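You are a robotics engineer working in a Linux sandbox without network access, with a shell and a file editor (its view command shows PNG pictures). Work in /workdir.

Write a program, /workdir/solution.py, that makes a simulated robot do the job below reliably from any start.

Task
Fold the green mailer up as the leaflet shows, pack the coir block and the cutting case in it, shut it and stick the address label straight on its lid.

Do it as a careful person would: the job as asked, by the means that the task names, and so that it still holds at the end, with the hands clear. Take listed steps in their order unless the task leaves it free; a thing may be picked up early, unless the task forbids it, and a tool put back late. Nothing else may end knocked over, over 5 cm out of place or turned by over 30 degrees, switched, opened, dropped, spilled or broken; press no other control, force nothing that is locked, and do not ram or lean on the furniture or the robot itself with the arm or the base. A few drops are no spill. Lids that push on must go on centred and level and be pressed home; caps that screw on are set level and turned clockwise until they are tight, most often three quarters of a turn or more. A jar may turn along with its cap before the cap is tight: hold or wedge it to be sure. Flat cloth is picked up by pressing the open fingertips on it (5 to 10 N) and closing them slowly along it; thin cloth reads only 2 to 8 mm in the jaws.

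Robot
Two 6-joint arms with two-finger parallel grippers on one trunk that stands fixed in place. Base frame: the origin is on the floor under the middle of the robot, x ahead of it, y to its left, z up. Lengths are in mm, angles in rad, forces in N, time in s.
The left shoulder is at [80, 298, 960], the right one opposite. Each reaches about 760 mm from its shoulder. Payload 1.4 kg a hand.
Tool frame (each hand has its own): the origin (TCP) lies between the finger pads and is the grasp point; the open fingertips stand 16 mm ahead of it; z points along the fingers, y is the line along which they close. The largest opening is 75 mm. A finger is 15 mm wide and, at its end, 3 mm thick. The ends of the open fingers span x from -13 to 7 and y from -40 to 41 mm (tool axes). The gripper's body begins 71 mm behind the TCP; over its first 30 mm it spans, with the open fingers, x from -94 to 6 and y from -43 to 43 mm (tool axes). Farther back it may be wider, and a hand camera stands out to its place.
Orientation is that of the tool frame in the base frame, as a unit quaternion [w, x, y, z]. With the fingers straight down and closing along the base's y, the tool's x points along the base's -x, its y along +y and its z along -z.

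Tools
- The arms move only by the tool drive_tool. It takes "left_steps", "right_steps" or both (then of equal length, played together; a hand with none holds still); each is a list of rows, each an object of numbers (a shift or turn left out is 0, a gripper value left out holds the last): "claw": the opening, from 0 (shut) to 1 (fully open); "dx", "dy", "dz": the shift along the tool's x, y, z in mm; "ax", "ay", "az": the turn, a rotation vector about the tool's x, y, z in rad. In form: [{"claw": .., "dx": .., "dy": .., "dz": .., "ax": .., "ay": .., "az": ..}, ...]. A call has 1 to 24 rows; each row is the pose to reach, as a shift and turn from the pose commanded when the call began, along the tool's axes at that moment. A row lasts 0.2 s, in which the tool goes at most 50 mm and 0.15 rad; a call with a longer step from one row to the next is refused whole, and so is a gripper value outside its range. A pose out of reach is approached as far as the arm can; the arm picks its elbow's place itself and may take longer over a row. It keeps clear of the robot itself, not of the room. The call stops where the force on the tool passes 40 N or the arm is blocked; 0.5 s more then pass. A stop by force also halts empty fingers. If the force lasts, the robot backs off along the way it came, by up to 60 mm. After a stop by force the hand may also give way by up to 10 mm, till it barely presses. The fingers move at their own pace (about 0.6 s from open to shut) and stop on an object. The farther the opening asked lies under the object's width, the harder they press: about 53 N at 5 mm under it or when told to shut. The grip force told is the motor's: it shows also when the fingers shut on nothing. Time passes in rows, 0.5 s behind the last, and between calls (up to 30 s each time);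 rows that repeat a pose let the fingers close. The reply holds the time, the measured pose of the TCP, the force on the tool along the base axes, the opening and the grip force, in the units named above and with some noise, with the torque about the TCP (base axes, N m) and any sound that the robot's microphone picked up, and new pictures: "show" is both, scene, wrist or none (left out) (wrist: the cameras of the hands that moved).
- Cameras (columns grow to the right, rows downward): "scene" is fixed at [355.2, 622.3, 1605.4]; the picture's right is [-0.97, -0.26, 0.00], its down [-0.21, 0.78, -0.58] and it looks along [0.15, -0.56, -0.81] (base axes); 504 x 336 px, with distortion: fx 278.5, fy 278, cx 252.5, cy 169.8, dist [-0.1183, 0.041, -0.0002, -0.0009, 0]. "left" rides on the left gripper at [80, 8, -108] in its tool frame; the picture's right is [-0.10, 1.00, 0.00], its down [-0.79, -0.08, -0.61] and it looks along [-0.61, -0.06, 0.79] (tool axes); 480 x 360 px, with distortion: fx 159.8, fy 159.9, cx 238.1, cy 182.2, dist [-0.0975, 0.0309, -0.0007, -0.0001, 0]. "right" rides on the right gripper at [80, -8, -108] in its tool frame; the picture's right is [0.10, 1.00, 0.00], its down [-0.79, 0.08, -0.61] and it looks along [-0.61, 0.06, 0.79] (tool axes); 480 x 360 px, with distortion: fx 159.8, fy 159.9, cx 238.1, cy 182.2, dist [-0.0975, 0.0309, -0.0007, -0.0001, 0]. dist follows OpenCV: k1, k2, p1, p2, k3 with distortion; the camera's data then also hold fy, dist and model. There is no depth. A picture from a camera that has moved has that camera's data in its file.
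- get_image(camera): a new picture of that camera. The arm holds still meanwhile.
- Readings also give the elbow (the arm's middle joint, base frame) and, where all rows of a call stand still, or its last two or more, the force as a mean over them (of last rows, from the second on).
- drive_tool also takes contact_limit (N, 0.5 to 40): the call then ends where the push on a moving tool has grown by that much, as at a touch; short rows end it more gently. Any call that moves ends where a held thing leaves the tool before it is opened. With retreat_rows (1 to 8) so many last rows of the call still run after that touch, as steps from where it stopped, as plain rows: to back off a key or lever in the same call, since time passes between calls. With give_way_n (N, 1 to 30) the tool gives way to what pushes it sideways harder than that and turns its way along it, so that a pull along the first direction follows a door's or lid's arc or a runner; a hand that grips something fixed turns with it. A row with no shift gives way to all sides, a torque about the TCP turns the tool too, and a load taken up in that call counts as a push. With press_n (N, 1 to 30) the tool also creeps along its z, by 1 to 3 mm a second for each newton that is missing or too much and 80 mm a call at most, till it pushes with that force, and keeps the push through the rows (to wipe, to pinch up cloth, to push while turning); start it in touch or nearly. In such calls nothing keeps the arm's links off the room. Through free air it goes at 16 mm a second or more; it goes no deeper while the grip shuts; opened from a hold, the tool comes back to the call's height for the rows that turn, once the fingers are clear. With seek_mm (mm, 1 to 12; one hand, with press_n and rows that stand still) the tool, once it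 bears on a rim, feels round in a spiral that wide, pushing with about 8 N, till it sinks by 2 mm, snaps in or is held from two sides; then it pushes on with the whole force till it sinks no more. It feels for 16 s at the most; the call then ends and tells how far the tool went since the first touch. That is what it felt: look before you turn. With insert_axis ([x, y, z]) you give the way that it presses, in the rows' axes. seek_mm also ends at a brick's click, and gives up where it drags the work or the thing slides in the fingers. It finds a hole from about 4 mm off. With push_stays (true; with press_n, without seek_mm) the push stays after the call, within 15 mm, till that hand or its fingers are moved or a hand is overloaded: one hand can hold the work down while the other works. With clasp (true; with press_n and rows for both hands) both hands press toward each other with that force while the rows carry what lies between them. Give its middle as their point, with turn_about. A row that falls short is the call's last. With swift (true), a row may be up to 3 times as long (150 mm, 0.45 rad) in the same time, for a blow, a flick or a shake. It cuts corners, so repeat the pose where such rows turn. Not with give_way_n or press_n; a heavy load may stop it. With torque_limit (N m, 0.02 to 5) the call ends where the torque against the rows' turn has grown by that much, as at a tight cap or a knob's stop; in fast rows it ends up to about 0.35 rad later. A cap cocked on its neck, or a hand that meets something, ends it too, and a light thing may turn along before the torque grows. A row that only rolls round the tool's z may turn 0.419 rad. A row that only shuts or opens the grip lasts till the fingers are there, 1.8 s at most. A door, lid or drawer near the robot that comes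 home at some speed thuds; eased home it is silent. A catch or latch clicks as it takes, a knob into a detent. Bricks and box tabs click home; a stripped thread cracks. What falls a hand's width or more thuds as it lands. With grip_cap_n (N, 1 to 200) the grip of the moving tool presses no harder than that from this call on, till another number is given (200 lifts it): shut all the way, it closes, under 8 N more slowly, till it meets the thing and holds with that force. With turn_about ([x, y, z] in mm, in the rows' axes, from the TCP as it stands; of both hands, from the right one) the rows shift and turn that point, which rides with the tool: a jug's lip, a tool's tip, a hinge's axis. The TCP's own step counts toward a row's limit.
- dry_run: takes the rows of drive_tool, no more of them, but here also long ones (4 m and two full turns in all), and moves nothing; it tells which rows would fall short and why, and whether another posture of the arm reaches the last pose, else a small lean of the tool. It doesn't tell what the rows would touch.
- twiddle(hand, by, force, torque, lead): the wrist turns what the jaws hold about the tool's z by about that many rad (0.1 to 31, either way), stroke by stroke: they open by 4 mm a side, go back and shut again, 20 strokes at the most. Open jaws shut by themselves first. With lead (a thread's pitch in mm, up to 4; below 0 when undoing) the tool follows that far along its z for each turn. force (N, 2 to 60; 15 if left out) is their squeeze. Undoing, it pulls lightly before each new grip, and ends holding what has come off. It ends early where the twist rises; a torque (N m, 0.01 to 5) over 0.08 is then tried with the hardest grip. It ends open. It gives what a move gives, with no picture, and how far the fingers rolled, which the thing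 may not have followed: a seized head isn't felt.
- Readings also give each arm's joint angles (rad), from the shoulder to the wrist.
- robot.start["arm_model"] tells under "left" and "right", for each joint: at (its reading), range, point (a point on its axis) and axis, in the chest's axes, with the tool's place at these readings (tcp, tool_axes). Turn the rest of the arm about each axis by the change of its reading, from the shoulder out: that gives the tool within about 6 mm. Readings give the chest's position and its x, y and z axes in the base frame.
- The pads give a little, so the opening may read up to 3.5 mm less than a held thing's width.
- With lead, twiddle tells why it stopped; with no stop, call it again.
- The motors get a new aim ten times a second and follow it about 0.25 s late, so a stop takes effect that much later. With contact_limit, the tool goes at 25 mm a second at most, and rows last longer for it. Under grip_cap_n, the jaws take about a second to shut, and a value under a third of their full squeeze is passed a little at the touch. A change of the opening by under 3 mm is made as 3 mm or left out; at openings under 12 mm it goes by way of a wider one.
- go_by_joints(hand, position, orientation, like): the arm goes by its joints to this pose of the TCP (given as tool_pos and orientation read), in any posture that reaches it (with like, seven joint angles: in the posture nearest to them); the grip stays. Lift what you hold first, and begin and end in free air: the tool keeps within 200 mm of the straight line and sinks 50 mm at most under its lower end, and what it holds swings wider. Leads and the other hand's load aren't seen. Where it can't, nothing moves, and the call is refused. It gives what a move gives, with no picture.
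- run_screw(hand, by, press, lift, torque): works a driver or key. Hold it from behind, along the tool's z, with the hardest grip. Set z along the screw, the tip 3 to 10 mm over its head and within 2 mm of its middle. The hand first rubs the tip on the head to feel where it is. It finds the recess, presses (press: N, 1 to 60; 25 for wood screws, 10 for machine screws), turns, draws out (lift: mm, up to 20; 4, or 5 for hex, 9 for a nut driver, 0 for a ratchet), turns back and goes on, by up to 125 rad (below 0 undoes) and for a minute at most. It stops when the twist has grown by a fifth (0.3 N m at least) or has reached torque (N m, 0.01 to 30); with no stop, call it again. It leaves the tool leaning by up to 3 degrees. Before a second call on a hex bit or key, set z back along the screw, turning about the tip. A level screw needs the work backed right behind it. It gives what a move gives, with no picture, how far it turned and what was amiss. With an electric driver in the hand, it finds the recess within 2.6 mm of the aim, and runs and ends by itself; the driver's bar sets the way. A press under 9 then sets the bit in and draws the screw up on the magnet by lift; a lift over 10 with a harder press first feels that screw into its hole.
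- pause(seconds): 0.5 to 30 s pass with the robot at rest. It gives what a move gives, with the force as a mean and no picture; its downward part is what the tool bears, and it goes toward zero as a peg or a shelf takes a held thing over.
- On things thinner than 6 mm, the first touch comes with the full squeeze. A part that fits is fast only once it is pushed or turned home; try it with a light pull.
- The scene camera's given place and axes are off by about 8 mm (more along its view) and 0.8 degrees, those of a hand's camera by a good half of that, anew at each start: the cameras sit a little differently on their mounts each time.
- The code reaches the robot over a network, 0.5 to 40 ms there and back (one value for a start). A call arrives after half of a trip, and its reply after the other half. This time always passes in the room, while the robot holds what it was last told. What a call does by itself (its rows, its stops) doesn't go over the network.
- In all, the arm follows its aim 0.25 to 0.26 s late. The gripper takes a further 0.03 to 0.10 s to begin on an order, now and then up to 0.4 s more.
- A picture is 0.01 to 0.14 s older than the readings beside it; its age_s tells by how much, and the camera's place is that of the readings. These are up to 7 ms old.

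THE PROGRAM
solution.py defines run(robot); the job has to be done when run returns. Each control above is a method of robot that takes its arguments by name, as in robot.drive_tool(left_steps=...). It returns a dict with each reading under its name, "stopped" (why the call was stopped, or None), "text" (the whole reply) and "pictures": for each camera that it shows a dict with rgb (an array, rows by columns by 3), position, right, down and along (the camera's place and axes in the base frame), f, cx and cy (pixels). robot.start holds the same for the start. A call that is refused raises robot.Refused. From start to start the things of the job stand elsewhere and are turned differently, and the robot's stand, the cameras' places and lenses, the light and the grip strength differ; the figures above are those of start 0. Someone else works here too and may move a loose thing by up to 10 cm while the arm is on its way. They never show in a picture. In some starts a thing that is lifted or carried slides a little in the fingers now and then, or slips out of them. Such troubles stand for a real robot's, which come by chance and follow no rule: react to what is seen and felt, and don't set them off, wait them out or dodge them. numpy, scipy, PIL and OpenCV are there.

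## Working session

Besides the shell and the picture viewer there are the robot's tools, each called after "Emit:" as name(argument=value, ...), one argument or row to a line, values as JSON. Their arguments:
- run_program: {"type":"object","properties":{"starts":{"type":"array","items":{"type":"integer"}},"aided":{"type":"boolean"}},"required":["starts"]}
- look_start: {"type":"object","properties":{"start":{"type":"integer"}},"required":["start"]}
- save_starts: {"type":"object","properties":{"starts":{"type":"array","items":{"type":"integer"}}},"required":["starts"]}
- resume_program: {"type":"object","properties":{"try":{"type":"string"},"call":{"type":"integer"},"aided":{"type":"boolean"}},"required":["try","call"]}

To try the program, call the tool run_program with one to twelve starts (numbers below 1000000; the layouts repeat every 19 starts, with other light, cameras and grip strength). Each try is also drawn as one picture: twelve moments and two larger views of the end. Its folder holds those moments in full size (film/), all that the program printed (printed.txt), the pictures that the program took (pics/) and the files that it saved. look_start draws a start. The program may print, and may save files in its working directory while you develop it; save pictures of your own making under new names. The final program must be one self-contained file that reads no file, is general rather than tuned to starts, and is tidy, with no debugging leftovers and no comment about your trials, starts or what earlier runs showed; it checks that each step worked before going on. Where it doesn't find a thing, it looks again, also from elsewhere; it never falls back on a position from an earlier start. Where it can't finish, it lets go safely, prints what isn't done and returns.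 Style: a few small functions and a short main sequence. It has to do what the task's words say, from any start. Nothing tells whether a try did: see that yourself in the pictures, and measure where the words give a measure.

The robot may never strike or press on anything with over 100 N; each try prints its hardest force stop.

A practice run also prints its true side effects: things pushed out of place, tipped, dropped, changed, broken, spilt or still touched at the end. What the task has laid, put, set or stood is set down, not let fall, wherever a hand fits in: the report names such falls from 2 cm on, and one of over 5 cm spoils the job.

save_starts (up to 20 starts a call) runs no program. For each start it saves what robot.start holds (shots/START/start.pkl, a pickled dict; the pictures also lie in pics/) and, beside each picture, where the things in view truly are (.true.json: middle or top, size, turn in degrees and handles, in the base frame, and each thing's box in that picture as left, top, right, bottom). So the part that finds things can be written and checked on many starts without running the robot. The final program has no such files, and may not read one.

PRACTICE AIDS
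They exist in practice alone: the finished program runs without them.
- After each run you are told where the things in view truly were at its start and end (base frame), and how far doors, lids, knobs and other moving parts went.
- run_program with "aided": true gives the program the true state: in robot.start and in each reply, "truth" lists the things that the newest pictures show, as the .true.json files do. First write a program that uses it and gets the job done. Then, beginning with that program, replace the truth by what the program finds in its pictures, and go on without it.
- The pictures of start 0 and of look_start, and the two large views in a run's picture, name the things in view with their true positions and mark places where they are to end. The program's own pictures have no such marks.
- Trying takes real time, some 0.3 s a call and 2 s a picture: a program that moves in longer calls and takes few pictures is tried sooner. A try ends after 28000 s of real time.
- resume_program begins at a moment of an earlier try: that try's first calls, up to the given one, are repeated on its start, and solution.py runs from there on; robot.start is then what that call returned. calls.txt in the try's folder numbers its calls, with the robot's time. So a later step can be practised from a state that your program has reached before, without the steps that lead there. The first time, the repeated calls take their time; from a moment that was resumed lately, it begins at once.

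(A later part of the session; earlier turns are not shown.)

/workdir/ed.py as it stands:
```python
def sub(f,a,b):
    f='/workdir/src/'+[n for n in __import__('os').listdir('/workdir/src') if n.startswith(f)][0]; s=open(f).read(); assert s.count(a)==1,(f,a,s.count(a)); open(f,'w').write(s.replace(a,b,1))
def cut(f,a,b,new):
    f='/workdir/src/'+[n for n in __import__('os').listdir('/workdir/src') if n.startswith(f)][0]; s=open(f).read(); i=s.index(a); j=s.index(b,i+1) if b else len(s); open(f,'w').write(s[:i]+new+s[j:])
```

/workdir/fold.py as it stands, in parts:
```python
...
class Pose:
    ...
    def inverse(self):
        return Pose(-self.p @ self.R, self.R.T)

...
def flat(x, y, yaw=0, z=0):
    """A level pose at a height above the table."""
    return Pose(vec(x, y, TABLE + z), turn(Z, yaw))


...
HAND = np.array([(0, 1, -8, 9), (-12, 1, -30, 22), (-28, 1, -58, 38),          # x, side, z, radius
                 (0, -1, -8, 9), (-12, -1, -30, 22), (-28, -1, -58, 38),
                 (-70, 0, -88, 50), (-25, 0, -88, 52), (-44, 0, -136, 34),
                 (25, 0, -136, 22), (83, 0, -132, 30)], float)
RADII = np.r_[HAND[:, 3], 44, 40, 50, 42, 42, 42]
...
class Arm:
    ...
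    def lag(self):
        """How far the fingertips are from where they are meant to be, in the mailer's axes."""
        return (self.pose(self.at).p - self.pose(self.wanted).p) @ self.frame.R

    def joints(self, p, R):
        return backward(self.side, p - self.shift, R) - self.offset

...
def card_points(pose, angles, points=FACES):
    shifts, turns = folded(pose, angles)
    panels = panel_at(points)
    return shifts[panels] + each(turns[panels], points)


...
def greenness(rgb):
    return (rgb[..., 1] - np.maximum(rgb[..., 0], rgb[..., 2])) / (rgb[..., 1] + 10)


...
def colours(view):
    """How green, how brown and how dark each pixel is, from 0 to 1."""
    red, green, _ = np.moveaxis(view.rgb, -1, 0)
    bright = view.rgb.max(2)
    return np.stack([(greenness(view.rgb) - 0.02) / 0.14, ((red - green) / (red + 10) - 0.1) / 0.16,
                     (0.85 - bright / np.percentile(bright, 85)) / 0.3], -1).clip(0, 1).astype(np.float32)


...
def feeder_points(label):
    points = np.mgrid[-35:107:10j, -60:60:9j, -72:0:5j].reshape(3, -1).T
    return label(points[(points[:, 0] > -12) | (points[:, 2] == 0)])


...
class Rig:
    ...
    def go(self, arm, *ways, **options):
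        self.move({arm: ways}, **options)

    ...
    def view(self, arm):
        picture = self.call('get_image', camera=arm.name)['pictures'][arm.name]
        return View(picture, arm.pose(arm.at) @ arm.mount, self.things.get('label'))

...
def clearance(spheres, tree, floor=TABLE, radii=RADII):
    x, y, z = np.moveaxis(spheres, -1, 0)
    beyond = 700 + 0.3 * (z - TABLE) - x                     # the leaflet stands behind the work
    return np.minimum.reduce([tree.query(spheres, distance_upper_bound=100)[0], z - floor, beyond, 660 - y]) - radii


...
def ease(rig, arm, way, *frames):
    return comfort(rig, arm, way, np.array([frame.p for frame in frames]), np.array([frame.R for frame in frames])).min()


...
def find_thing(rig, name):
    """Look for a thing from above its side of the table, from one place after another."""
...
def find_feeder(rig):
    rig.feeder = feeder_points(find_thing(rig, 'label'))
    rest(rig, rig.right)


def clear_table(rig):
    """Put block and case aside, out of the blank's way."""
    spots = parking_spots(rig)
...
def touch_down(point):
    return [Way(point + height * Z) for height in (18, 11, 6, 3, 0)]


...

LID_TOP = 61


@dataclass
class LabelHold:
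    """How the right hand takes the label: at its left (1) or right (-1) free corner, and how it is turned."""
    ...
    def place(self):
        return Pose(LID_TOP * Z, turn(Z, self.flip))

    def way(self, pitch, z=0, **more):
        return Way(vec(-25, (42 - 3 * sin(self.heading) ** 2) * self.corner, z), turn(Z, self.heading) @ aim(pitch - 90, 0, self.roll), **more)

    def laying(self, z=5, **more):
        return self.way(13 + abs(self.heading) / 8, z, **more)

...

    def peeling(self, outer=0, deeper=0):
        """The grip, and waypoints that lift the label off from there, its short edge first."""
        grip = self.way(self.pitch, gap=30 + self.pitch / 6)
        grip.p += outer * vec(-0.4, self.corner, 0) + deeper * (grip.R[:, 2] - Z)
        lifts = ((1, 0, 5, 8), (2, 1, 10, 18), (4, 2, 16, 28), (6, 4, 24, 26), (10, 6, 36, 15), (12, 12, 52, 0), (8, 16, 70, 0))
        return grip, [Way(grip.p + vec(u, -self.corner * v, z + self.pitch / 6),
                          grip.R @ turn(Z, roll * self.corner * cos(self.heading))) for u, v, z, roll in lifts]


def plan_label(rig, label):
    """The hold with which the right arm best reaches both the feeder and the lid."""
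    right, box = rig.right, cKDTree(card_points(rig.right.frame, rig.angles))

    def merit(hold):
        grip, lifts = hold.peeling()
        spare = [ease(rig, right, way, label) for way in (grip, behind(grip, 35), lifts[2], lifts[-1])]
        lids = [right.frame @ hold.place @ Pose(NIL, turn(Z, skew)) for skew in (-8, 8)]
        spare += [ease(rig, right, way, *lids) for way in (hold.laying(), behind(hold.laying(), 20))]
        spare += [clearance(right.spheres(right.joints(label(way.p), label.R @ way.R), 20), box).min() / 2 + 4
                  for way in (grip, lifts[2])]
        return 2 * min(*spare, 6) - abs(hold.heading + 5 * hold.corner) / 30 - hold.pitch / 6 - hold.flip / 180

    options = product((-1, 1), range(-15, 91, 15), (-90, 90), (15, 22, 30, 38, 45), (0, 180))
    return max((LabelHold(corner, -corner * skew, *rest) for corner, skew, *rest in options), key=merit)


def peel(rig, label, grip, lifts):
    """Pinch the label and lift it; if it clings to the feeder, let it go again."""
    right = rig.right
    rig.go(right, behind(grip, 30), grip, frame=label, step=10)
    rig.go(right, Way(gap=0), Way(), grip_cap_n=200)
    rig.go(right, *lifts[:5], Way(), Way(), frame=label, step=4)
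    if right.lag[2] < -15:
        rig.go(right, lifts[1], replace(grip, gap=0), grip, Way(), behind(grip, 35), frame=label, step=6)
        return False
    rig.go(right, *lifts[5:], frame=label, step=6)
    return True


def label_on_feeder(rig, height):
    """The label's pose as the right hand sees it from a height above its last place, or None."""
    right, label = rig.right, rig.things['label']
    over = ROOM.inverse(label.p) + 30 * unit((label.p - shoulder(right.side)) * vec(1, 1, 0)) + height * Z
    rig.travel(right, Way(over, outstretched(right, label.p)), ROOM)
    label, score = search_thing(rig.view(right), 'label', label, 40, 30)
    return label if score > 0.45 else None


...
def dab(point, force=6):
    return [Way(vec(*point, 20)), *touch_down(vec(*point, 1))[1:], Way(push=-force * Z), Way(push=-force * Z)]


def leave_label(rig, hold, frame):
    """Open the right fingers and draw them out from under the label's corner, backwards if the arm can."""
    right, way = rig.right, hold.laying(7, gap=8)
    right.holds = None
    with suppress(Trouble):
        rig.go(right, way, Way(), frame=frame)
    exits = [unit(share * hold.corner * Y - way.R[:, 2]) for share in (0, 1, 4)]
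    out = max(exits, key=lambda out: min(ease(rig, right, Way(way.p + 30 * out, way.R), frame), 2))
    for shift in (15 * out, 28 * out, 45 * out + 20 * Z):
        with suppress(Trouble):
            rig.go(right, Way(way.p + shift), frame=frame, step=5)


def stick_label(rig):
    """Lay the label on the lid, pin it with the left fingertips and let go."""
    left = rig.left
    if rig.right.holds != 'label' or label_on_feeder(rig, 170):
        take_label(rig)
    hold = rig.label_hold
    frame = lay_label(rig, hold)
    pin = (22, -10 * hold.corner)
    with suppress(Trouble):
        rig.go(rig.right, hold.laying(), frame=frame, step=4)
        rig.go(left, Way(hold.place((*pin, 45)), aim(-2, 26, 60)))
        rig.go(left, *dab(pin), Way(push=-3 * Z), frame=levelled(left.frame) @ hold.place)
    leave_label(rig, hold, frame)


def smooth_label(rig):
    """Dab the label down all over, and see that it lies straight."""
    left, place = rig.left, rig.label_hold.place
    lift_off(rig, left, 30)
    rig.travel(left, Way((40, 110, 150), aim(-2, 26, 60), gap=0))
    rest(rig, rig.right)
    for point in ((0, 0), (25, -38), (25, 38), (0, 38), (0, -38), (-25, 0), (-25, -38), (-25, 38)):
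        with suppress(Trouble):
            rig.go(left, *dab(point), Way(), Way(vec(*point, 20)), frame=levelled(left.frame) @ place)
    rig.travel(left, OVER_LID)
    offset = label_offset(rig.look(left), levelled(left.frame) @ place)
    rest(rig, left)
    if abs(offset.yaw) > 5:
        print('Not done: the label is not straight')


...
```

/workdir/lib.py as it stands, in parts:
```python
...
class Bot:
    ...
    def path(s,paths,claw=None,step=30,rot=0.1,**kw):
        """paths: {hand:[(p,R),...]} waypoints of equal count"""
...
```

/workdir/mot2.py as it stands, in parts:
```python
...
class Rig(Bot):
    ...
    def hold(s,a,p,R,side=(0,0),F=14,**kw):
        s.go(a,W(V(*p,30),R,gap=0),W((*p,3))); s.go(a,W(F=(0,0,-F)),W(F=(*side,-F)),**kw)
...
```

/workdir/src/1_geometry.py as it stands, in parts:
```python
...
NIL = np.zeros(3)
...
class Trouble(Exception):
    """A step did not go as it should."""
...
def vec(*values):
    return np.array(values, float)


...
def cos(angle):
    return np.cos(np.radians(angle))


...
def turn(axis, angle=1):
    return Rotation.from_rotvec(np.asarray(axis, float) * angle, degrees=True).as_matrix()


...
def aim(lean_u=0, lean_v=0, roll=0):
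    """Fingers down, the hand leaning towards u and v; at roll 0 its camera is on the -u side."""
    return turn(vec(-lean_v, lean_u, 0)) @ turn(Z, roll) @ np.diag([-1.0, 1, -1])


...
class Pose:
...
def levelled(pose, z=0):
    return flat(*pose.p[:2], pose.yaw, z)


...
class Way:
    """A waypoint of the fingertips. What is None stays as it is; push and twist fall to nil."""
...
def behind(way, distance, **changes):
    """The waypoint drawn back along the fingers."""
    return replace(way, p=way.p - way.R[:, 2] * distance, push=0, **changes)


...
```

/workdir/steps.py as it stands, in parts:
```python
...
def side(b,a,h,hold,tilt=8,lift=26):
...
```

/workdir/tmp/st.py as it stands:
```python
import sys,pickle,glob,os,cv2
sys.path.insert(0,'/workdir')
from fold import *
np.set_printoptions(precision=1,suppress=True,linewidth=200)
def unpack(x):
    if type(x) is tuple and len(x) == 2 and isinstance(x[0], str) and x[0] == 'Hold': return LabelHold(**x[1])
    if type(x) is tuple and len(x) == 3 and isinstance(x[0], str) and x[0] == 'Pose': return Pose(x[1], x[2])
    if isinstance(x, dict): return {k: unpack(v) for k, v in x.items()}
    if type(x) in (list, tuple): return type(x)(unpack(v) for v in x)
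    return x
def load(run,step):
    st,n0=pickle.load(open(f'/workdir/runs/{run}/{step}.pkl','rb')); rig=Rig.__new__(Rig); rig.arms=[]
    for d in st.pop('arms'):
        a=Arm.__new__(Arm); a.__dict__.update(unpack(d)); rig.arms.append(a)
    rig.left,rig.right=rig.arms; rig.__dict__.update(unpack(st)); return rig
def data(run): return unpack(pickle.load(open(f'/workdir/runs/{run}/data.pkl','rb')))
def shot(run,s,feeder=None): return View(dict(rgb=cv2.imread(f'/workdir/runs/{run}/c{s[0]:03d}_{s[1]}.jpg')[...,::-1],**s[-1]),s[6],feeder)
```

```bash
cd /workdir; cat > tmp/e3.py <<'E'
from ed import *
sub('3','''    bright = view.rgb.max(2)
    return np.stack([(greenness(view.rgb) - 0.02) / 0.14, ((red - green) / (red + 10) - 0.1) / 0.16,
''','''    bright, warmth = view.rgb.max(2), (red - green) / (red + 10)
    cast = np.average(warmth, weights=1 + (view.rgb.min(2) > 0.68 * bright) * bright ** 2)
    return np.stack([(greenness(view.rgb) - 0.02) / 0.14, (warmth - cast - 0.08) / 0.16,
''')
cut('8q','    def peeling(','def label_on_feeder','''    def peeling(self, outer=0, deeper=0):
        """The grip, and waypoints that lift the label off from there, its short edge first."""
        grip = self.way(self.pitch, gap=30 + self.pitch / 6)
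        grip.p += outer * vec(-0.4, self.corner, 0) + deeper * (grip.R[:, 2] - Z)
        lifts = ((1, 0, 5, 8), (2, 1, 10, 18), (4, 2, 16, 28), (6, 4, 24, 26), (10, 6, 36, 15), (12, 12, 52, 0), (8, 16, 70, 0))
        return grip, [Way(grip.p + vec(u, -self.corner * v, z + self.pitch / 6),
                          grip.R @ turn(Z, roll * self.corner * cos(self.heading))) for u, v, z, roll in lifts]

    def pinning(self, z):
        """The left fingertips over the label's far side."""
        return Way(self.place((22, -10 * self.corner, z)), aim(-2, 26, 60))


def plan_label(rig, label):
    """The hold with which the right arm best reaches both the feeder and the lid."""
    left, right = rig.arms
    box = cKDTree(card_points(right.frame, rig.angles))

    def spheres(arm, way, frame):
        return arm.spheres(arm.joints(frame(way.p), frame.R @ way.R), 20)

    def merit(hold):
        grip, lifts = hold.peeling()
        spare = [ease(rig, right, way, label) for way in (grip, behind(grip, 35), lifts[2], lifts[-1])]
        lids = [right.frame @ hold.place @ Pose(NIL, turn(Z, skew)) for skew in (-8, 8)]
        spare += [ease(rig, right, way, *lids) for way in (hold.laying(), behind(hold.laying(), 20))]
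        spare += [clearance(spheres(right, way, label), box).min() / 2 + 4 for way in (grip, lifts[2])]
        between = spheres(left, hold.pinning(0), right.frame)[:, None] - spheres(right, hold.laying(), right.frame @ hold.place)
        spare.append((norm(between, axis=2) - RADII[:, None] - RADII)[len(HAND):].min() / 6 - 2)
        return 2 * min(*spare, 6) - abs(hold.heading + 5 * hold.corner) / 30 - hold.pitch / 6 - hold.flip / 180

    options = product((-1, 1), range(-15, 91, 15), (-90, 90), (15, 22, 30, 38, 45), (0, 180))
    return max((LabelHold(corner, -corner * skew, *rest) for corner, skew, *rest in options), key=merit)


def peel(rig, label, grip, lifts):
    """Raise the label's corner with the lower finger, pinch it and lift; if it clings to the feeder, let it go again."""
    right, upward = rig.right, grip.R[:, 1] * np.sign(grip.R[2, 1])
    pinched = Way(grip.p - 5 * grip.R[2, 2] * Z, gap=0)
    rig.go(right, behind(grip, 30), grip, Way(pinched.p + upward * grip.gap / 2), frame=label, step=10)
    rig.go(right, pinched, Way(), Way(), frame=label, step=5, grip_cap_n=200)
    rig.go(right, *lifts[:5], Way(), Way(), frame=label, step=4)
    if right.lag[2] < -15:
        rig.go(right, lifts[1], pinched, grip, Way(), behind(grip, 35), frame=label, step=6)
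        return False
    rig.go(right, *lifts[5:], frame=label, step=6)
    return True


''')
sub('8q','''    find_thing(rig, 'label')
    label = label_on_feeder(rig, 90)
    if label is None:
        raise Trouble('the label could not be made out')
    rig.feeder = feeder_points(label)
''','''    label = label_on_feeder(rig, 90) or find_thing(rig, 'label') and label_on_feeder(rig, 90)
    if label is None:
        raise Trouble('the label could not be made out')
    rig.things['label'], rig.feeder = label, feeder_points(label)
''')
sub('8q',"45 * out + 20 * Z","45 * out + 8 * Z")
sub('8q','''    pin = (22, -10 * hold.corner)
''','')
sub('8q','''        rig.go(left, Way(hold.place((*pin, 45)), aim(-2, 26, 60)))
        rig.go(left, *dab(pin), Way(push=-3 * Z), frame=levelled(left.frame) @ hold.place)
''','''        rig.go(left, hold.pinning(45))
        rig.go(left, *dab(hold.pinning(0).p), Way(push=-3 * Z), frame=levelled(left.frame))
''')
sub('8q','''    return [Way(vec(*point, 20)), *touch_down(vec(*point, 1))[1:], Way(push=-force * Z), Way(push=-force * Z)]''',
'''    return [Way(point + 20 * Z), *touch_down(point + Z)[1:], Way(push=-force * Z), Way(push=-force * Z)]''')
sub('8q','''    for point in ((0, 0), (25, -38), (25, 38), (0, 38), (0, -38), (-25, 0), (-25, -38), (-25, 38)):
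        with suppress(Trouble):
            rig.go(left, *dab(point), Way(), Way(vec(*point, 20)), frame=levelled(left.frame) @ place)
''','''    for u, v in ((0, 0), (25, -38), (25, 38), (0, 38), (0, -38), (-25, 0), (-25, -38), (-25, 38)):
        with suppress(Trouble):
            rig.go(left, *dab(vec(u, v, 0)), Way(), Way(vec(u, v, 20)), frame=levelled(left.frame) @ place)
''')
E
PYTHONPATH=. python3 tmp/e3.py; ./b 'show=()'|tail -1; sed -n 1,123p src/1_geometry.py | grep -n "class Pose" -A22; cd tmp; cat > holds2.py <<'E'
from st import *
for run in sorted(glob.glob('/workdir/runs/10[24]*')):
    run=os.path.basename(run)
    if not os.path.exists(f'/workdir/runs/{run}/stick_label.pkl'): continue
    rig=load(run,'stick_label'); old=[l.strip() for l in open(f'/workdir/runs/{run}/log.txt') if 'LabelHold' in l][:1]
    print(run,rig.right.frame.p[:2].round(),rig.things['label'].p[:2].round(),round(rig.things['label'].yaw),*old,'->',list(plan_label(rig,rig.things['label']).__dict__.values()))
E
python3 holds2.py
```

```text
74:class Pose:
75-    p: np.ndarray
76-    R: np.ndarray
77-
78-    def __call__(self, points):
79-        return self.p + np.asarray(points, float) @ self.R.T
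80-
81-    def __matmul__(self, other):
82-        return Pose(self(other.p), self.R @ other.R)
83-
84-    @property
85-    def inverse(self):
86-        return Pose(-self.p @ self.R, self.R.T)
87-
88-    @property
89-    def yaw(self):
90-        return bearing(self.R[:, 0])
91-
92-
93-def flat(x, y, yaw=0, z=0):
94-    """A level pose at a height above the table."""
95-    return Pose(vec(x, y, TABLE + z), turn(Z, yaw))
96-
102_start20 [474.  -6.] [ 515. -184.] -25 LabelHold(corner=-1, heading=-15, roll=90, pitch=30, flip=0) -> [-1, -15, 90, 30, 0]
102_start21 [470.  -2.] [ 281. -283.] -10 LabelHold(corner=-1, heading=90, roll=-90, pitch=45, flip=0) -> [-1, 90, -90, 45, 0]
102_start24 [472.  -9.] [ 350. -301.] 12 LabelHold(corner=-1, heading=60, roll=-90, pitch=22, flip=0) -> [-1, 60, -90, 30, 0]
102_start25 [484. -34.] [ 423. -269.] -14 LabelHold(corner=1, heading=-15, roll=90, pitch=15, flip=0) -> [1, -15, 90, 15, 0]
102_start26 [481. -25.] [ 469. -319.] 16 LabelHold(corner=1, heading=-15, roll=90, pitch=30, flip=0) -> [1, -15, 90, 38, 0]
102_start27 [478. -10.] [ 525. -190.] -36 LabelHold(corner=1, heading=-15, roll=90, pitch=38, flip=0) -> [1, -15, 90, 38, 0]
102_start29 [478. -33.] [ 463. -345.] -8 LabelHold(corner=-1, heading=45, roll=-90, pitch=15, flip=0) -> [-1, 45, -90, 15, 0]
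102_start31 [471. -12.] [ 504. -312.] -27 LabelHold(corner=1, heading=-30, roll=90, pitch=15, flip=0) -> [1, -30, 90, 15, 0]
102_start33 [478.   1.] [ 434. -366.] -7 LabelHold(corner=-1, heading=60, roll=-90, pitch=15, flip=0) -> [-1, 60, -90, 15, 0]
104_start21 [492. -36.] [ 280. -286.] -10 LabelHold(corner=-1, heading=90, roll=-90, pitch=45, flip=0) -> [-1, 90, -90, 45, 0]
104_start25 [505. -66.] [ 422. -269.] -14 LabelHold(corner=1, heading=-15, roll=90, pitch=22, flip=0) -> [1, -15, 90, 22, 0]
104_start28 [484. -50.] [ 330. -314.] -14 LabelHold(corner=1, heading=-15, roll=90, pitch=45, flip=0) -> [1, -15, 90, 45, 0]
104_start32 [498. -81.] [ 432. -256.] -23 LabelHold(corner=1, heading=0, roll=90, pitch=15, flip=0) -> [1, 0, 90, 15, 0]
104_start35 [501. -47.] [ 542. -332.] 30 LabelHold(corner=1, heading=-15, roll=90, pitch=30, flip=0) -> [1, -15, 90, 30, 0]
104_start37 [493. -44.] [ 437. -254.] -4 LabelHold(corner=1, heading=-15, roll=90, pitch=22, flip=0) -> [1, -15, 90, 22, 0]
104_start40 [472. -37.] [ 280. -285.] -10 LabelHold(corner=-1, heading=90, roll=-90, pitch=45, flip=0) -> [-1, 90, -90, 45, 0]
104_start41 [511. -85.] [ 491. -337.] 17 LabelHold(corner=1, heading=-30, roll=90, pitch=22, flip=0) -> [1, -30, 90, 22, 0]
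104_start43 [485. -61.] [ 351. -301.] 13 LabelHold(corner=1, heading=-30, roll=90, pitch=45, flip=0) -> [1, -30, 90, 45, 0]
104_start45 [495. -76.] [ 468. -321.] 17 LabelHold(corner=1, heading=-15, roll=90, pitch=30, flip=0) -> [1, -15, 90, 38, 0]
```

```bash
cd /workdir/tmp; cat > pin.py <<'E'
from st import *
def sp(arm,way,frame): return arm.spheres(arm.joints(frame(way.p), frame.R @ way.R), 20)
for run,y in (('104_start41',-85),('104_start41',-55),('104_start43',-55),('102_start31',-40)):
    rig=load(run,'stick_label'); left,right=rig.arms; f=flat(right.frame.p[0],y,right.frame.yaw); hold=LabelHold(1,-30,90,22,0); res=[]
    r=sp(right,hold.laying(),f@hold.place)
    for lu,lv,yaw in product(range(-30,21,10),range(10,61,10),range(-90,181,30)):
        w=Way(hold.pinning(0).p,aim(lu,lv,yaw)); d=norm(sp(left,w,f)[:,None]-r,axis=2)-RADII[:,None]-RADII
        res.append((round(d[11:].min()),round(d[3:11,3:].min()),round(ease(rig,left,w,f)),lu,lv,yaw))
    w=hold.pinning(0); d=norm(sp(left,w,f)[:,None]-r,axis=2)-RADII[:,None]-RADII
    print(run,y,'now',round(d[11:].min()),round(d[3:11,3:].min()),round(ease(rig,left,w,f)), 'Rneck',f.inverse(r[13]).round(),'Lelbow',f.inverse(sp(left,w,f)[16]).round())
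    print(sorted([r for r in res if r[2]>5],reverse=True)[:8])
E
python3 pin.py
```

```text
104_start41 -85 now 43 14 5 Rneck [-176.  140.  184.] Lelbow [-174.  231.  293.]
[(60, 5, 13, 0, 50, -90), (60, -44, 12, -10, 40, -60), (59, 12, 13, -20, 20, 30), (59, -5, 15, -20, 30, 0), (57, -16, 12, -10, 40, 0), (56, -9, 15, -10, 40, -90), (56, -43, 13, -20, 30, -30), (56, -46, 11, -10, 40, -30)]
104_start41 -55 now 48 14 9 Rneck [-171.  144.  187.] Lelbow [-176.  219.  319.]
[(62, -44, 15, -10, 40, -60), (61, 12, 16, -20, 20, 30), (60, 5, 16, 0, 50, -90), (59, -43, 16, -20, 30, -30), (58, 10, 15, -20, 10, 60), (58, 10, 13, -10, 20, 60), (57, -5, 17, -20, 30, 0), (57, -46, 14, -10, 40, -30)]
104_start43 -55 now 45 14 11 Rneck [-162.  155.  191.] Lelbow [-172.  223.  330.]
[(56, 10, 14, -10, 20, 60), (56, -44, 16, -10, 40, -60), (55, 12, 17, -20, 20, 30), (54, -46, 15, -10, 40, -30), (53, 14, 15, -10, 30, 30), (52, 7, 13, 0, 40, -90), (52, 5, 17, 0, 50, -90), (52, -16, 16, -10, 40, 0)]
102_start31 -40 now 62 14 12 Rneck [-169.  147.  188.] Lelbow [-161.  242.  335.]
[(67, -46, 16, -10, 40, -30), (66, -36, 15, 0, 50, -60), (64, 14, 15, -10, 30, 30), (64, 10, 15, -10, 20, 60), (64, 7, 13, 0, 40, -90), (63, 12, 17, -20, 20, 30), (63, -43, 14, 0, 50, -30), (63, -44, 17, -10, 40, -60)]
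```

```bash
cd /workdir; cat > tmp/e4.py <<'E'
from ed import *
sub('8q',"(22, -10 * self.corner, z)), aim(-2, 26, 60))","(22, -10 * self.corner, z)), aim(-12, 22, 55))")
sub('8q',"45 * out + 8 * Z","36 * out + 10 * Z")
E
PYTHONPATH=. python3 tmp/e4.py; ./b 'show=()'|tail -1; (./sim.py 0,1,2,3,4,5 turn_for_shutting > tmp/s1.txt 2>&1 & ./sim.py 6,7,8,9,10,11 turn_for_shutting > tmp/s2.txt 2>&1 & ./sim.py 12,13,14,15,16,17,18 turn_for_shutting > tmp/s3.txt 2>&1; wait); cat tmp/s[123].txt | cut -c1-220 | tail -40
```

```text
peel:1881<take_label:1913 rfix 0:4tip+ 1:5tip+ 2:3tip- 3:4tip+ 4:4tip+ 5:1tip-
peel:1882<take_label:1913 rfix 0:4tip+ 1:5tip+ 2:3tip- 3:4tip+ 4:4tip+ 5:1tip-
peel:1883<take_label:1913 rfix 0:6tip+ 1:7tip+ 2:5tip- 3:5tip+ 4:7tip+ 5:4tip-
smooth_label:1991<<module>:77 lslack 0:1j2 3:1j2 4:1j2 5:1j2
travel:686<lay_label:1936 gap 1:24
stick_label:1979<<module>:77 gap 1:23
leave_label:1961<stick_label:1980 gap 1:23
leave_label:1966<stick_label:1980 gap 3:22
lift_off:1070<smooth_label:1986 gap 3:22
peel:1881<take_label:1913 rfix 6:0tip+ 7:0tip- 8:5tip+ 9:5tip+ 10:2tip+ 11:0tip-
peel:1882<take_label:1913 rfix 6:0tip+ 7:0tip- 8:5tip+ 9:5tip+ 10:2tip+ 11:0tip-
peel:1883<take_label:1913 rfix 6:3tip+ 7:2tip- 8:7tip- 9:7tip- 10:5tip+ 11:3tip-
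travel:686<lay_label:1936 gap 6:22 9:21
travel:686<rest:848 gap 6:23 8:23
smooth_label:1991<<module>:77 lslack 6:1j2 7:1j2 9:1j2 10:1j2
leave_label:1966<stick_label:1980 rfix 7:11fin- 7:11plate
travel:686<rest:848 rfix 7:11plate
lift_off:1070<smooth_label:1986 gap 11:24
peel:1881<take_label:1913 rfix 12:0tip+ 13:0tip+ 14:0tip- 15:6tip+ 16:0tip- 17:2tip+ 18:2tip+
peel:1882<take_label:1913 rfix 12:0tip+ 13:0tip+ 14:0tip- 15:6tip- 16:0tip- 17:2tip+ 18:2tip+
peel:1883<take_label:1913 rfix 12:3tip+ 13:3tip+ 14:2tip- 15:8tip+ 16:3tip- 17:5tip+ 18:5tip+
stick_label:1979<<module>:77 gap 12:23
leave_label:1961<stick_label:1980 gap 12:23
travel:686<smooth_label:1987 lslack 12:1j2 14:2j3
smooth_label:1991<<module>:77 lslack 12:1j2 13:1j2 14:1j2 17:1j2
travel:686<rest:848 gap 13:22
lift_off:1070<smooth_label:1986 gap 16:24
```

```bash
cd /workdir; cat > tmp/e5.py <<'E'
from ed import *
sub('8q',"Way((40, 110, 150), aim(-2, 26, 60), gap=0)","Way((40, 110, 150), DABBING, gap=0)")
sub('8q',"(22, -10 * self.corner, z)), aim(-12, 22, 55))","(22, -10 * self.corner, z)), DABBING)")
sub('8q',"LID_TOP = 61\n","LID_TOP = 61\nDABBING = aim(-12, 22, 55)\n")
E
PYTHONPATH=. python3 tmp/e5.py; ./b 'show=("peel","press_flap")'|tail -1; ./sim.py 3,12 stick_label | cut -c1-200
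```

```text
peel:1882<take_label:1914 rfix 3:4tip+ 12:0tip+
peel:1883<take_label:1914 rfix 3:4tip+ 12:0tip+
peel:1884<take_label:1914 rfix 3:5tip+ 12:3tip+
leave_label:1967<stick_label:1981 gap 3:22
lift_off:1070<smooth_label:1987 gap 3:22
stick_label:1980<<module>:77 gap 12:23
leave_label:1962<stick_label:1981 gap 12:23
```

Emit:
run_program(
  starts=[32,40,38,42,46,48,49,50,53,55,60,62],
  aided=true,
)

```text
start 32: the program ran to its end; ended at 838 s after 414 calls; force stops 0; side effects: none; picture: runs/105_start32/film.png
truly, at the start (base frame, mm): green mailer middle [500.0, 85.0, 736.0], turned 62.0 degrees; coir block middle [432.0, 473.0, 743.0], turned 22.0 degrees; green mailer inside top [496.0, 87.0, 738.0], turned 62.0 degrees; cutting case middle [640.0, 396.0, 743.0], turned 90.0 degrees; address label middle [433.0, -247.0, 810.0], turned -113.0 degrees; green mailer right lid wing middle [409.0, 255.0, 736.0], turned to 0.0 degrees (shut 90.0, open 0.0); green mailer tuck flap middle [292.0, 198.0, 736.0], turned to -0.0 degrees (shut 90.0, open 0.0); green mailer left lid wing middle [308.0, 69.0, 736.0], turned to 0.0 degrees (shut 90.0, open 0.0); green mailer left back ear middle [375.0, 22.0, 736.0], turned to 0.0 degrees (shut 90.0, open 0.0); green mailer lid middle [359.0, 162.0, 736.0], turned to -0.0 degrees (shut 90.0, open 0.0); green mailer right back ear middle [485.0, 224.0, 736.0], turned to 0.0 degrees (shut 90.0, open 0.0); green mailer left inner wall middle [409.0, -82.0, 736.0], turned to -0.0 degrees (shut 90.0, open 0.0); green mailer left wall top middle [424.0, -54.0, 736.0], turned to -0.0 degrees (shut 90.0, open 0.0); green mailer left outer wall middle [440.0, -25.0, 736.0], turned to -0.0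 degrees (shut 90.0, open 0.0); green mailer back wall middle [429.0, 124.0, 736.0], turned to -0.0 degrees (shut 90.0, open 0.0); green mailer right outer wall middle [560.0, 195.0, 736.0], turned to -0.0 degrees (shut 90.0, open 0.0)
truly, at the end (base frame, mm): green mailer inside top [507.0, -52.0, 738.0], turned -90.0 degrees; address label middle [501.0, -54.0, 795.0], turned -90.0 degrees; label feeder middle [478.0, -266.0, 772.0], turned -113.0 degrees; green mailer right wall top middle [503.0, -145.0, 796.0], turned to 88.6 degrees (shut 90.0, open 0.0); green mailer right outer wall middle [503.0, -148.0, 766.0], turned to 89.5 degrees (shut 90.0, open 0.0); green mailer right inner wall middle [503.0, -141.0, 767.0], turned to 90.7 degrees (shut 90.0, open 0.0); green mailer right lid wing middle [504.0, -135.0, 772.0], turned to 93.3 degrees (shut 90.0, open 0.0); green mailer front wall middle [451.0, -52.0, 766.0], turned to 89.3 degrees (shut 90.0, open 0.0); green mailer tuck flap middle [454.0, -52.0, 765.0], turned to 88.1 degrees (shut 90.0, open 0.0); green mailer lid middle [503.0, -52.0, 793.0], turned to 91.5 degrees (shut 90.0, open 0.0); green mailer left wall top middle [502.0, 41.0, 796.0], turned to 84.5 degrees (shut 90.0, open 0.0); green mailer left front ear middle [473.0, 40.0, 765.0], turned to 89.4 degrees (shut 90.0, open 0.0)
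truly, parts that move: green mailer right lid wing turns from 90 (shut) to 0 (open) degrees: 0 at the start, 0 to 158.3 on the way, 93.3 at the end; green mailer tuck flap turns from 90 (shut) to 0 (open) degrees: -0 at the start, -6.2 to 146.3 on the way, 88.1 at the end; green mailer left lid wing turns from 90 (shut) to 0 (open) degrees: 0 at the start, 0 to 172 on the way, 103.3 at the end; green mailer left back ear turns from 90 (shut) to 0 (open) degrees: 0 at the start, -6.3 to 156.4 on the way, 89.5 at the end; green mailer lid turns from 90 (shut) to 0 (open) degrees: -0 at the start, -13.9 to 91.5 on the way, 91.5 at the end; green mailer right back ear turns from 90 (shut) to 0 (open) degrees: 0 at the start, -1.2 to 159.7 on the way, 89.5 at the end; green mailer left inner wall turns from 90 (shut) to 0 (open) degrees: -0 at the start, -3.6 to 108.8 on the way, 94.8 at the end; green mailer left wall top turns from 90 (shut) to 0 (open) degrees: -0 at the start, -3.8 to 99 on the way, 84.5 at the end

start 40: the program ran to its end; ended at 796 s after 385 calls; force stops 0; side effects: none; picture: runs/105_start40/film.png
truly, at the start (base frame, mm): green mailer middle [387.0, 83.0, 736.0], turned -36.0 degrees; coir block middle [473.0, 383.0, 743.0], turned -163.0 degrees; green mailer inside top [390.0, 87.0, 738.0], turned -36.0 degrees; cutting case middle [344.0, 350.0, 743.0], turned -178.0 degrees; address label middle [283.0, -281.0, 810.0], turned -100.0 degrees; green mailer left back ear middle [340.0, 215.0, 736.0], turned to 0.0 degrees (shut 90.0, open 0.0); green mailer front wall middle [340.0, 18.0, 736.0], turned to 0.0 degrees (shut 90.0, open 0.0); green mailer left inner wall middle [233.0, 194.0, 736.0], turned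 to -0.0 degrees (shut 90.0, open 0.0); green mailer left wall top middle [258.0, 176.0, 736.0], turned to -0.0 degrees (shut 90.0, open 0.0); green mailer left lid wing middle [395.0, 276.0, 736.0], turned to 0.0 degrees (shut 90.0, open 0.0); green mailer left outer wall middle [285.0, 157.0, 736.0], turned to -0.0 degrees (shut 90.0, open 0.0); green mailer left front ear middle [247.0, 86.0, 736.0], turned to -0.0 degrees (shut 90.0, open 0.0); green mailer right front ear middle [434.0, -48.0, 736.0], turned to -0.0 degrees (shut 90.0, open 0.0); green mailer back wall middle [434.0, 149.0, 736.0], turned to -0.0 degrees (shut 90.0, open 0.0); green mailer lid middle [481.0, 214.0, 736.0], turned to -0.0 degrees (shut 90.0, open 0.0); label feeder middle [330.0, -289.0, 772.0], turned -100.0 degrees
truly, at the end (base frame, mm): green mailer inside top [486.0, -38.0, 738.0], turned -94.0 degrees; address label middle [473.0, -43.0, 795.0], turned -91.0 degrees; label feeder middle [330.0, -289.0, 772.0], turned -100.0 degrees; green mailer right wall top middle [476.0, -130.0, 795.0], turned to 91.6 degrees (shut 90.0, open 0.0); green mailer right front ear middle [447.0, -128.0, 765.0], turned to 89.4 degrees (shut 90.0, open 0.0); green mailer right outer wall middle [476.0, -133.0, 766.0], turned to 89.5 degrees (shut 90.0, open 0.0); green mailer right inner wall middle [476.0, -126.0, 767.0], turned to 87.7 degrees (shut 90.0, open 0.0); green mailer right lid wing middle [478.0, -122.0, 772.0], turned to 89.3 degrees (shut 90.0, open 0.0); green mailer left wall top middle [488.0, 55.0, 796.0], turned to 86.0 degrees (shut 90.0, open 0.0); green mailer left outer wall middle [488.0, 58.0, 766.0], turned to 89.5 degrees (shut 90.0, open 0.0); green mailer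 left inner wall middle [488.0, 51.0, 767.0], turned to 93.2 degrees (shut 90.0, open 0.0); green mailer front wall middle [430.0, -34.0, 766.0], turned to 89.3 degrees (shut 90.0, open 0.0); green mailer lid middle [483.0, -37.0, 793.0], turned to 91.5 degrees (shut 90.0, open 0.0); green mailer tuck flap middle [433.0, -34.0, 765.0], turned to 88.1 degrees (shut 90.0, open 0.0)
truly, parts that move: green mailer left back ear turns from 90 (shut) to 0 (open) degrees: 0 at the start, -6.1 to 155.2 on the way, 89.5 at the end; green mailer front wall turns from 90 (shut) to 0 (open) degrees: 0 at the start, 0 to 149 on the way, 89.3 at the end; green mailer left inner wall turns from 90 (shut) to 0 (open) degrees: -0 at the start, -0.1 to 111.4 on the way, 93.2 at the end; green mailer left wall top turns from 90 (shut) to 0 (open) degrees: -0 at the start, -0.9 to 99.3 on the way, 86 at the end; green mailer left lid wing turns from 90 (shut) to 0 (open) degrees: 0 at the start, 0 to 172 on the way, 103.3 at the end; green mailer left outer wall turns from 90 (shut) to 0 (open) degrees: -0 at the start, -6.1 to 90.4 on the way, 89.5 at the end; green mailer left front ear turns from 90 (shut) to 0 (open) degrees: -0 at the start, -29.2 to 156.1 on the way, 89.4 at the end; green mailer right front ear turns from 90 (shut) to 0 (open) degrees: -0 at the start, -29.2 to 151.1 on the way, 89.4 at the end

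start 38: the program ran to its end; ended at 803 s after 393 calls; force stops 0; side effects: none; picture: runs/105_start38/film.png
truly, at the start (base frame, mm): green mailer middle [463.0, 121.0, 736.0], turned -82.0 degrees; coir block middle [461.0, 426.0, 743.0], turned -86.0 degrees; green mailer inside top [467.0, 122.0, 738.0], turned -82.0 degrees; cutting case middle [566.0, 416.0, 743.0], turned 76.0 degrees; address label middle [530.0, -239.0, 810.0], turned -115.0 degrees; green mailer left front ear middle [369.0, 225.0, 736.0], turned to -0.0 degrees (shut 90.0, open 0.0); green mailer left inner wall middle [438.0, 310.0, 736.0], turned to -0.0 degrees (shut 90.0, open 0.0); green mailer right front ear middle [399.0, -3.0, 736.0], turned to -0.0 degrees (shut 90.0, open 0.0); green mailer left wall top middle [442.0, 278.0, 736.0], turned to -0.0 degrees (shut 90.0, open 0.0); green mailer left outer wall middle [446.0, 246.0, 736.0], turned to -0.0 degrees (shut 90.0, open 0.0); green mailer front wall middle [383.0, 110.0, 736.0], turned to 0.0 degrees (shut 90.0, open 0.0); green mailer right outer wall middle [480.0, -3.0, 736.0], turned to -0.0 degrees (shut 90.0, open 0.0); green mailer right wall top middle [484.0, -36.0, 736.0], turned to -0.0 degrees (shut 90.0, open 0.0); green mailer right inner wall middle [488.0, -67.0, 736.0], turned to -0.0 degrees (shut 90.0, open 0.0); green mailer left back ear middle [527.0, 246.0, 736.0], turned to 0.0 degrees (shut 90.0, open 0.0); green mailer right back ear middle [557.0, 18.0, 736.0], turned to 0.0 degrees (shut 90.0, open 0.0)
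truly, at the end (base frame, mm): green mailer inside top [508.0, -61.0, 738.0], turned -89.0 degrees; address label middle [504.0, -59.0, 795.0], turned -89.0 degrees; green mailer right wall top middle [506.0, -153.0, 796.0], turned to 89.1 degrees (shut 90.0, open 0.0); label feeder middle [574.0, -258.0, 772.0], turned -116.0 degrees; green mailer right outer wall middle [506.0, -157.0, 766.0], turned to 89.5 degrees (shut 90.0, open 0.0); green mailer right inner wall middle [505.0, -150.0, 767.0], turned to 90.2 degrees (shut 90.0, open 0.0); green mailer right lid wing middle [507.0, -144.0, 772.0], turned to 92.9 degrees (shut 90.0, open 0.0); green mailer front wall middle [452.0, -61.0, 766.0], turned to 89.3 degrees (shut 90.0, open 0.0); green mailer tuck flap middle [455.0, -61.0, 765.0], turned to 88.1 degrees (shut 90.0, open 0.0); green mailer lid middle [505.0, -61.0, 793.0], turned to 91.5 degrees (shut 90.0, open 0.0); green mailer left wall top middle [503.0, 32.0, 796.0], turned to 87.3 degrees (shut 90.0, open 0.0)
truly, parts that move: green mailer left front ear turns from 90 (shut) to 0 (open) degrees: -0 at the start, -32.2 to 154.2 on the way, 89.4 at the end; green mailer left inner wall turns from 90 (shut) to 0 (open) degrees: -0 at the start, -1.6 to 109.6 on the way, 92 at the end; green mailer right front ear turns from 90 (shut) to 0 (open) degrees: -0 at the start, -32.2 to 154.4 on the way, 89.4 at the end; green mailer left wall top turns from 90 (shut) to 0 (open) degrees: -0 at the start, -3 to 99.3 on the way, 87.3 at the end; green mailer left outer wall turns from 90 (shut) to 0 (open) degrees: -0 at the start, -4.8 to 90.4 on the way, 89.5 at the end; green mailer front wall turns from 90 (shut) to 0 (open) degrees: 0 at the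 start, 0 to 149.6 on the way, 89.3 at the end; green mailer right outer wall turns from 90 (shut) to 0 (open) degrees: -0 at the start, -0.4 to 90.4 on the way, 89.5 at the end; green mailer right wall top turns from 90 (shut) to 0 (open) degrees: -0 at the start, -0 to 99 on the way, 89.1 at the end

start 42: the program ran to its end; ended at 850 s after 418 calls; force stops 0; side effects: none; picture: runs/105_start42/film.png
truly, at the start (base frame, mm): green mailer middle [491.0, 171.0, 736.0], turned -161.0 degrees; coir block middle [415.0, 470.0, 743.0], turned 130.0 degrees; green mailer inside top [492.0, 167.0, 738.0], turned -161.0 degrees; cutting case middle [574.0, 413.0, 743.0], turned 163.0 degrees; address label middle [378.0, -250.0, 810.0], turned -98.0 degrees; green mailer right inner wall middle [311.0, 108.0, 736.0], turned to -0.0 degrees (shut 90.0, open 0.0); green mailer right front ear middle [356.0, 208.0, 736.0], turned to -0.0 degrees (shut 90.0, open 0.0); green mailer right back ear middle [409.0, 58.0, 736.0], turned to 0.0 degrees (shut 90.0, open 0.0); green mailer right wall top middle [341.0, 119.0, 736.0], turned to -0.0 degrees (shut 90.0, open 0.0); green mailer right lid wing middle [444.0, -16.0, 736.0], turned to 0.0 degrees (shut 90.0, open 0.0); green mailer right outer wall middle [372.0, 129.0, 736.0], turned to -0.0 degrees (shut 90.0, open 0.0); green mailer front wall middle [464.0, 247.0, 736.0], turned to 0.0 degrees (shut 90.0, open 0.0); label feeder middle [426.0, -257.0, 772.0], turned -98.0 degrees; green mailer back wall middle [518.0, 94.0, 736.0], turned to -0.0 degrees (shut 90.0, open 0.0); green mailer lid middle [544.0, 19.0, 736.0], turned to -0.0 degrees (shut 90.0, open 0.0); green mailer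 left front ear middle [573.0, 284.0, 736.0], turned to -0.0 degrees (shut 90.0, open 0.0)
truly, at the end (base frame, mm): green mailer inside top [502.0, -32.0, 738.0], turned -87.0 degrees; address label middle [498.0, -34.0, 795.0], turned -85.0 degrees; label feeder middle [426.0, -257.0, 772.0], turned -98.0 degrees; green mailer right wall top middle [503.0, -125.0, 796.0], turned to 87.9 degrees (shut 90.0, open 0.0); green mailer right front ear middle [474.0, -126.0, 765.0], turned to 89.4 degrees (shut 90.0, open 0.0); green mailer right outer wall middle [504.0, -128.0, 766.0], turned to 89.5 degrees (shut 90.0, open 0.0); green mailer right inner wall middle [503.0, -121.0, 767.0], turned to 91.4 degrees (shut 90.0, open 0.0); green mailer right lid wing middle [504.0, -116.0, 772.0], turned to 91.9 degrees (shut 90.0, open 0.0); green mailer left wall top middle [492.0, 60.0, 796.0], turned to 87.9 degrees (shut 90.0, open 0.0); green mailer left outer wall middle [492.0, 64.0, 766.0], turned to 89.5 degrees (shut 90.0, open 0.0); green mailer left inner wall middle [493.0, 57.0, 767.0], turned to 91.4 degrees (shut 90.0, open 0.0); green mailer front wall middle [446.0, -35.0, 766.0], turned to 89.3 degrees (shut 90.0, open 0.0); green mailer tuck flap middle [449.0, -35.0, 765.0], turned to 88.1 degrees (shut 90.0, open 0.0); green mailer lid middle [498.0, -32.0, 793.0], turned to 91.4 degrees (shut 90.0, open 0.0)
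truly, parts that move: green mailer right inner wall turns from 90 (shut) to 0 (open) degrees: -0 at the start, -0 to 107.1 on the way, 91.4 at the end; green mailer right front ear turns from 90 (shut) to 0 (open) degrees: -0 at the start, -32 to 154.9 on the way, 89.4 at the end; green mailer right back ear turns from 90 (shut) to 0 (open) degrees: 0 at the start, -1.2 to 160.9 on the way, 89.4 at the end; green mailer right wall top turns from 90 (shut) to 0 (open) degrees: -0 at the start, -0.1 to 98.4 on the way, 87.9 at the end; green mailer right lid wing turns from 90 (shut) to 0 (open) degrees: 0 at the start, 0 to 156.2 on the way, 91.9 at the end; green mailer right outer wall turns from 90 (shut) to 0 (open) degrees: -0 at the start, -0.4 to 90.4 on the way, 89.5 at the end; green mailer front wall turns from 90 (shut) to 0 (open) degrees: 0 at the start, -0.3 to 149.8 on the way, 89.3 at the end; green mailer back wall turns from 90 (shut) to 0 (open) degrees: -0 at the start, -0 to 139.1 on the way, 91.2 at the end

start 46: the program ran to its end; ended at 641 s after 319 calls; force stops 0; side effects: none; picture: runs/105_start46/film.png
truly, at the start (base frame, mm): green mailer middle [422.0, 158.0, 736.0], turned -81.0 degrees; coir block middle [365.0, 491.0, 743.0], turned 52.0 degrees; green mailer inside top [426.0, 158.0, 738.0], turned -81.0 degrees; cutting case middle [599.0, 391.0, 743.0], turned 122.0 degrees; address label middle [529.0, -189.0, 810.0], turned -125.0 degrees; green mailer right front ear middle [361.0, 32.0, 736.0], turned to -0.0 degrees (shut 90.0, open 0.0); green mailer left front ear middle [325.0, 259.0, 736.0], turned to -0.0 degrees (shut 90.0, open 0.0); green mailer left inner wall middle [392.0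, 346.0, 736.0], turned to -0.0 degrees (shut 90.0, open 0.0); green mailer left wall top middle [397.0, 314.0, 736.0], turned to -0.0 degrees (shut 90.0, open 0.0); green mailer left outer wall middle [402.0, 282.0, 736.0], turned to -0.0 degrees (shut 90.0, open 0.0); green mailer front wall middle [342.0, 145.0, 736.0], turned to 0.0 degrees (shut 90.0, open 0.0); green mailer right wall top middle [447.0, 1.0, 736.0], turned to -0.0 degrees (shut 90.0, open 0.0); green mailer right outer wall middle [441.0, 34.0, 736.0], turned to -0.0 degrees (shut 90.0, open 0.0); green mailer right inner wall middle [452.0, -30.0, 736.0], turned to -0.0 degrees (shut 90.0, open 0.0); green mailer left back ear middle [482.0, 284.0, 736.0], turned to 0.0 degrees (shut 90.0, open 0.0); green mailer right back ear middle [518.0, 57.0, 736.0], turned to 0.0 degrees (shut 90.0, open 0.0)
truly, at the end (base frame, mm): green mailer middle [-285.0, 223.0, 77.0], turned 102.0 degrees; coir block middle [365.0, 491.0, 743.0], turned 52.0 degrees; cutting case middle [467.0, 490.0, 743.0], turned -89.0 degrees; address label middle [529.0, -189.0, 810.0], turned -125.0 degrees; label feeder middle [569.0, -217.0, 772.0], turned -125.0 degrees
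truly, parts that move: green mailer right front ear turns from 90 (shut) to 0 (open) degrees: -0 at the start, -30.5 to 149.1 on the way, 85.9 at the end; green mailer left front ear turns from 90 (shut) to 0 (open) degrees: -0 at the start, -30.5 to -0 on the way, -12.9 at the end; green mailer left inner wall turns from 90 (shut) to 0 (open) degrees: -0 at the start, -2.8 to -0 on the way, -0.1 at the end; green mailer left wall top turns from 90 (shut) to 0 (open) degrees: -0 at the start, -4.5 to 0.1 on the way, 0.1 at the end; green mailer left outer wall turns from 90 (shut) to 0 (open) degrees: -0 at the start, -5.3 to 1.9 on the way, -0.1 at the end; green mailer front wall turns from 90 (shut) to 0 (open) degrees: 0 at the start, 0 to 149.3 on the way, 86.2 at the end; green mailer right wall top turns from 90 (shut) to 0 (open) degrees: -0 at the start, -0.1 to 27.5 on the way, 27.5 at the end; green mailer right outer wall turns from 90 (shut) to 0 (open) degrees: -0 at the start, -0.4 to 5.8 on the way, 0.3 at the end
fold_right_side: the right side panel did not come up
fold_right_side: the right side panel did not come up
fold_right_side: the right side panel did not come up
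fold_right_side: the right side panel did not come up
fold_right_side: the right side panel did not come up
GAVE UP fold_right_side

start 48: the program ran to its end; ended at 839 s after 406 calls; force stops 0; side effects: none; picture: runs/105_start48/film.png
truly, at the start (base frame, mm): green mailer middle [379.0, 11.0, 736.0], turned -122.0 degrees; coir block middle [319.0, 303.0, 743.0], turned 48.0 degrees; green mailer inside top [382.0, 9.0, 738.0], turned -122.0 degrees; cutting case middle [476.0, 376.0, 743.0], turned 69.0 degrees; address label middle [463.0, -340.0, 810.0], turned -95.0 degrees; green mailer left front ear middle [371.0, 151.0, 736.0], turned to -0.0 degrees (shut 90.0, open 0.0); green mailer left wall top middle [462.0, 146.0, 736.0], turned to -0.0 degrees (shut 90.0, open 0.0); green mailer left outer wall middle [445.0, 118.0, 736.0], turned to -0.0 degrees (shut 90.0, open 0.0); green mailer left inner wall middle [479.0, 173.0, 736.0], turned to -0.0 degrees (shut 90.0, open 0.0); green mailer front wall middle [310.0, 54.0, 736.0], turned to 0.0 degrees (shut 90.0, open 0.0); green mailer left back ear middle [507.0, 68.0, 736.0], turned to 0.0 degrees (shut 90.0, open 0.0); label feeder middle [511.0, -344.0, 772.0], turned -95.0 degrees; green mailer right front ear middle [251.0, -45.0, 736.0], turned to -0.0 degrees (shut 90.0, open 0.0); green mailer back wall middle [448.0, -31.0, 736.0], turned to -0.0 degrees (shut 90.0, open 0.0); green mailer right inner wall middle [279.0, -151.0, 736.0], turned to 0.0 degrees (shut 90.0, open 0.0); green mailer right outer wall middle [313.0, -95.0, 736.0], turned to -0.0 degrees (shut 90.0, open 0.0)
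truly, at the end (base frame, mm): green mailer inside top [497.0, -52.0, 738.0], turned -89.0 degrees; address label middle [491.0, -54.0, 795.0], turned -89.0 degrees; label feeder middle [511.0, -344.0, 772.0], turned -95.0 degrees; green mailer right wall top middle [494.0, -145.0, 796.0], turned to 89.6 degrees (shut 90.0, open 0.0); green mailer right outer wall middle [494.0, -148.0, 766.0], turned to 89.5 degrees (shut 90.0, open 0.0); green mailer right inner wall middle [494.0, -141.0, 767.0], turned to 89.7 degrees (shut 90.0, open 0.0); green mailer right lid wing middle [496.0, -136.0, 772.0], turned to 90.4 degrees (shut 90.0, open 0.0); green mailer front wall middle [442.0, -53.0, 766.0], turned to 89.3 degrees (shut 90.0, open 0.0); green mailer tuck flap middle [445.0, -53.0, 765.0], turned to 88.1 degrees (shut 90.0, open 0.0); green mailer lid middle [494.0, -52.0, 793.0], turned to 91.4 degrees (shut 90.0, open 0.0); green mailer left wall top middle [492.0, 41.0, 796.0], turned to 85.9 degrees (shut 90.0, open 0.0); green mailer left front ear middle [463.0, 40.0, 765.0], turned to 89.4 degrees (shut 90.0, open 0.0); green mailer left outer wall middle [492.0, 44.0, 766.0], turned to 89.5 degrees (shut 90.0, open 0.0)
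truly, parts that move: green mailer left front ear turns from 90 (shut) to 0 (open) degrees: -0 at the start, -29.4 to 153.9 on the way, 89.4 at the end; green mailer left wall top turns from 90 (shut) to 0 (open) degrees: -0 at the start, -5 to 99 on the way, 85.9 at the end; green mailer left outer wall turns from 90 (shut) to 0 (open) degrees: -0 at the start, -6.3 to 90.4 on the way, 89.5 at the end; green mailer left inner wall turns from 90 (shut) to 0 (open) degrees: -0 at the start, -2.8 to 110.3 on the way, 93.4 at the end; green mailer front wall turns from 90 (shut) to 0 (open) degrees: 0 at the start, 0 to 149.1 on the way, 89.3 at the end; green mailer left back ear turns from 90 (shut) to 0 (open) degrees: 0 at the start, -6.6 to 156.5 on the way, 89.5 at the end; green mailer right front ear turns from 90 (shut) to 0 (open) degrees: -0 at the start, -29.4 to 154.8 on the way, 89.4 at the end; green mailer back wall turns from 90 (shut) to 0 (open) degrees: -0 at the start, -0.2 to 139 on the way, 91.2 at the end

start 49: the program ran to its end; ended at 812 s after 400 calls; force stops 0; side effects: none; picture: runs/105_start49/film.png
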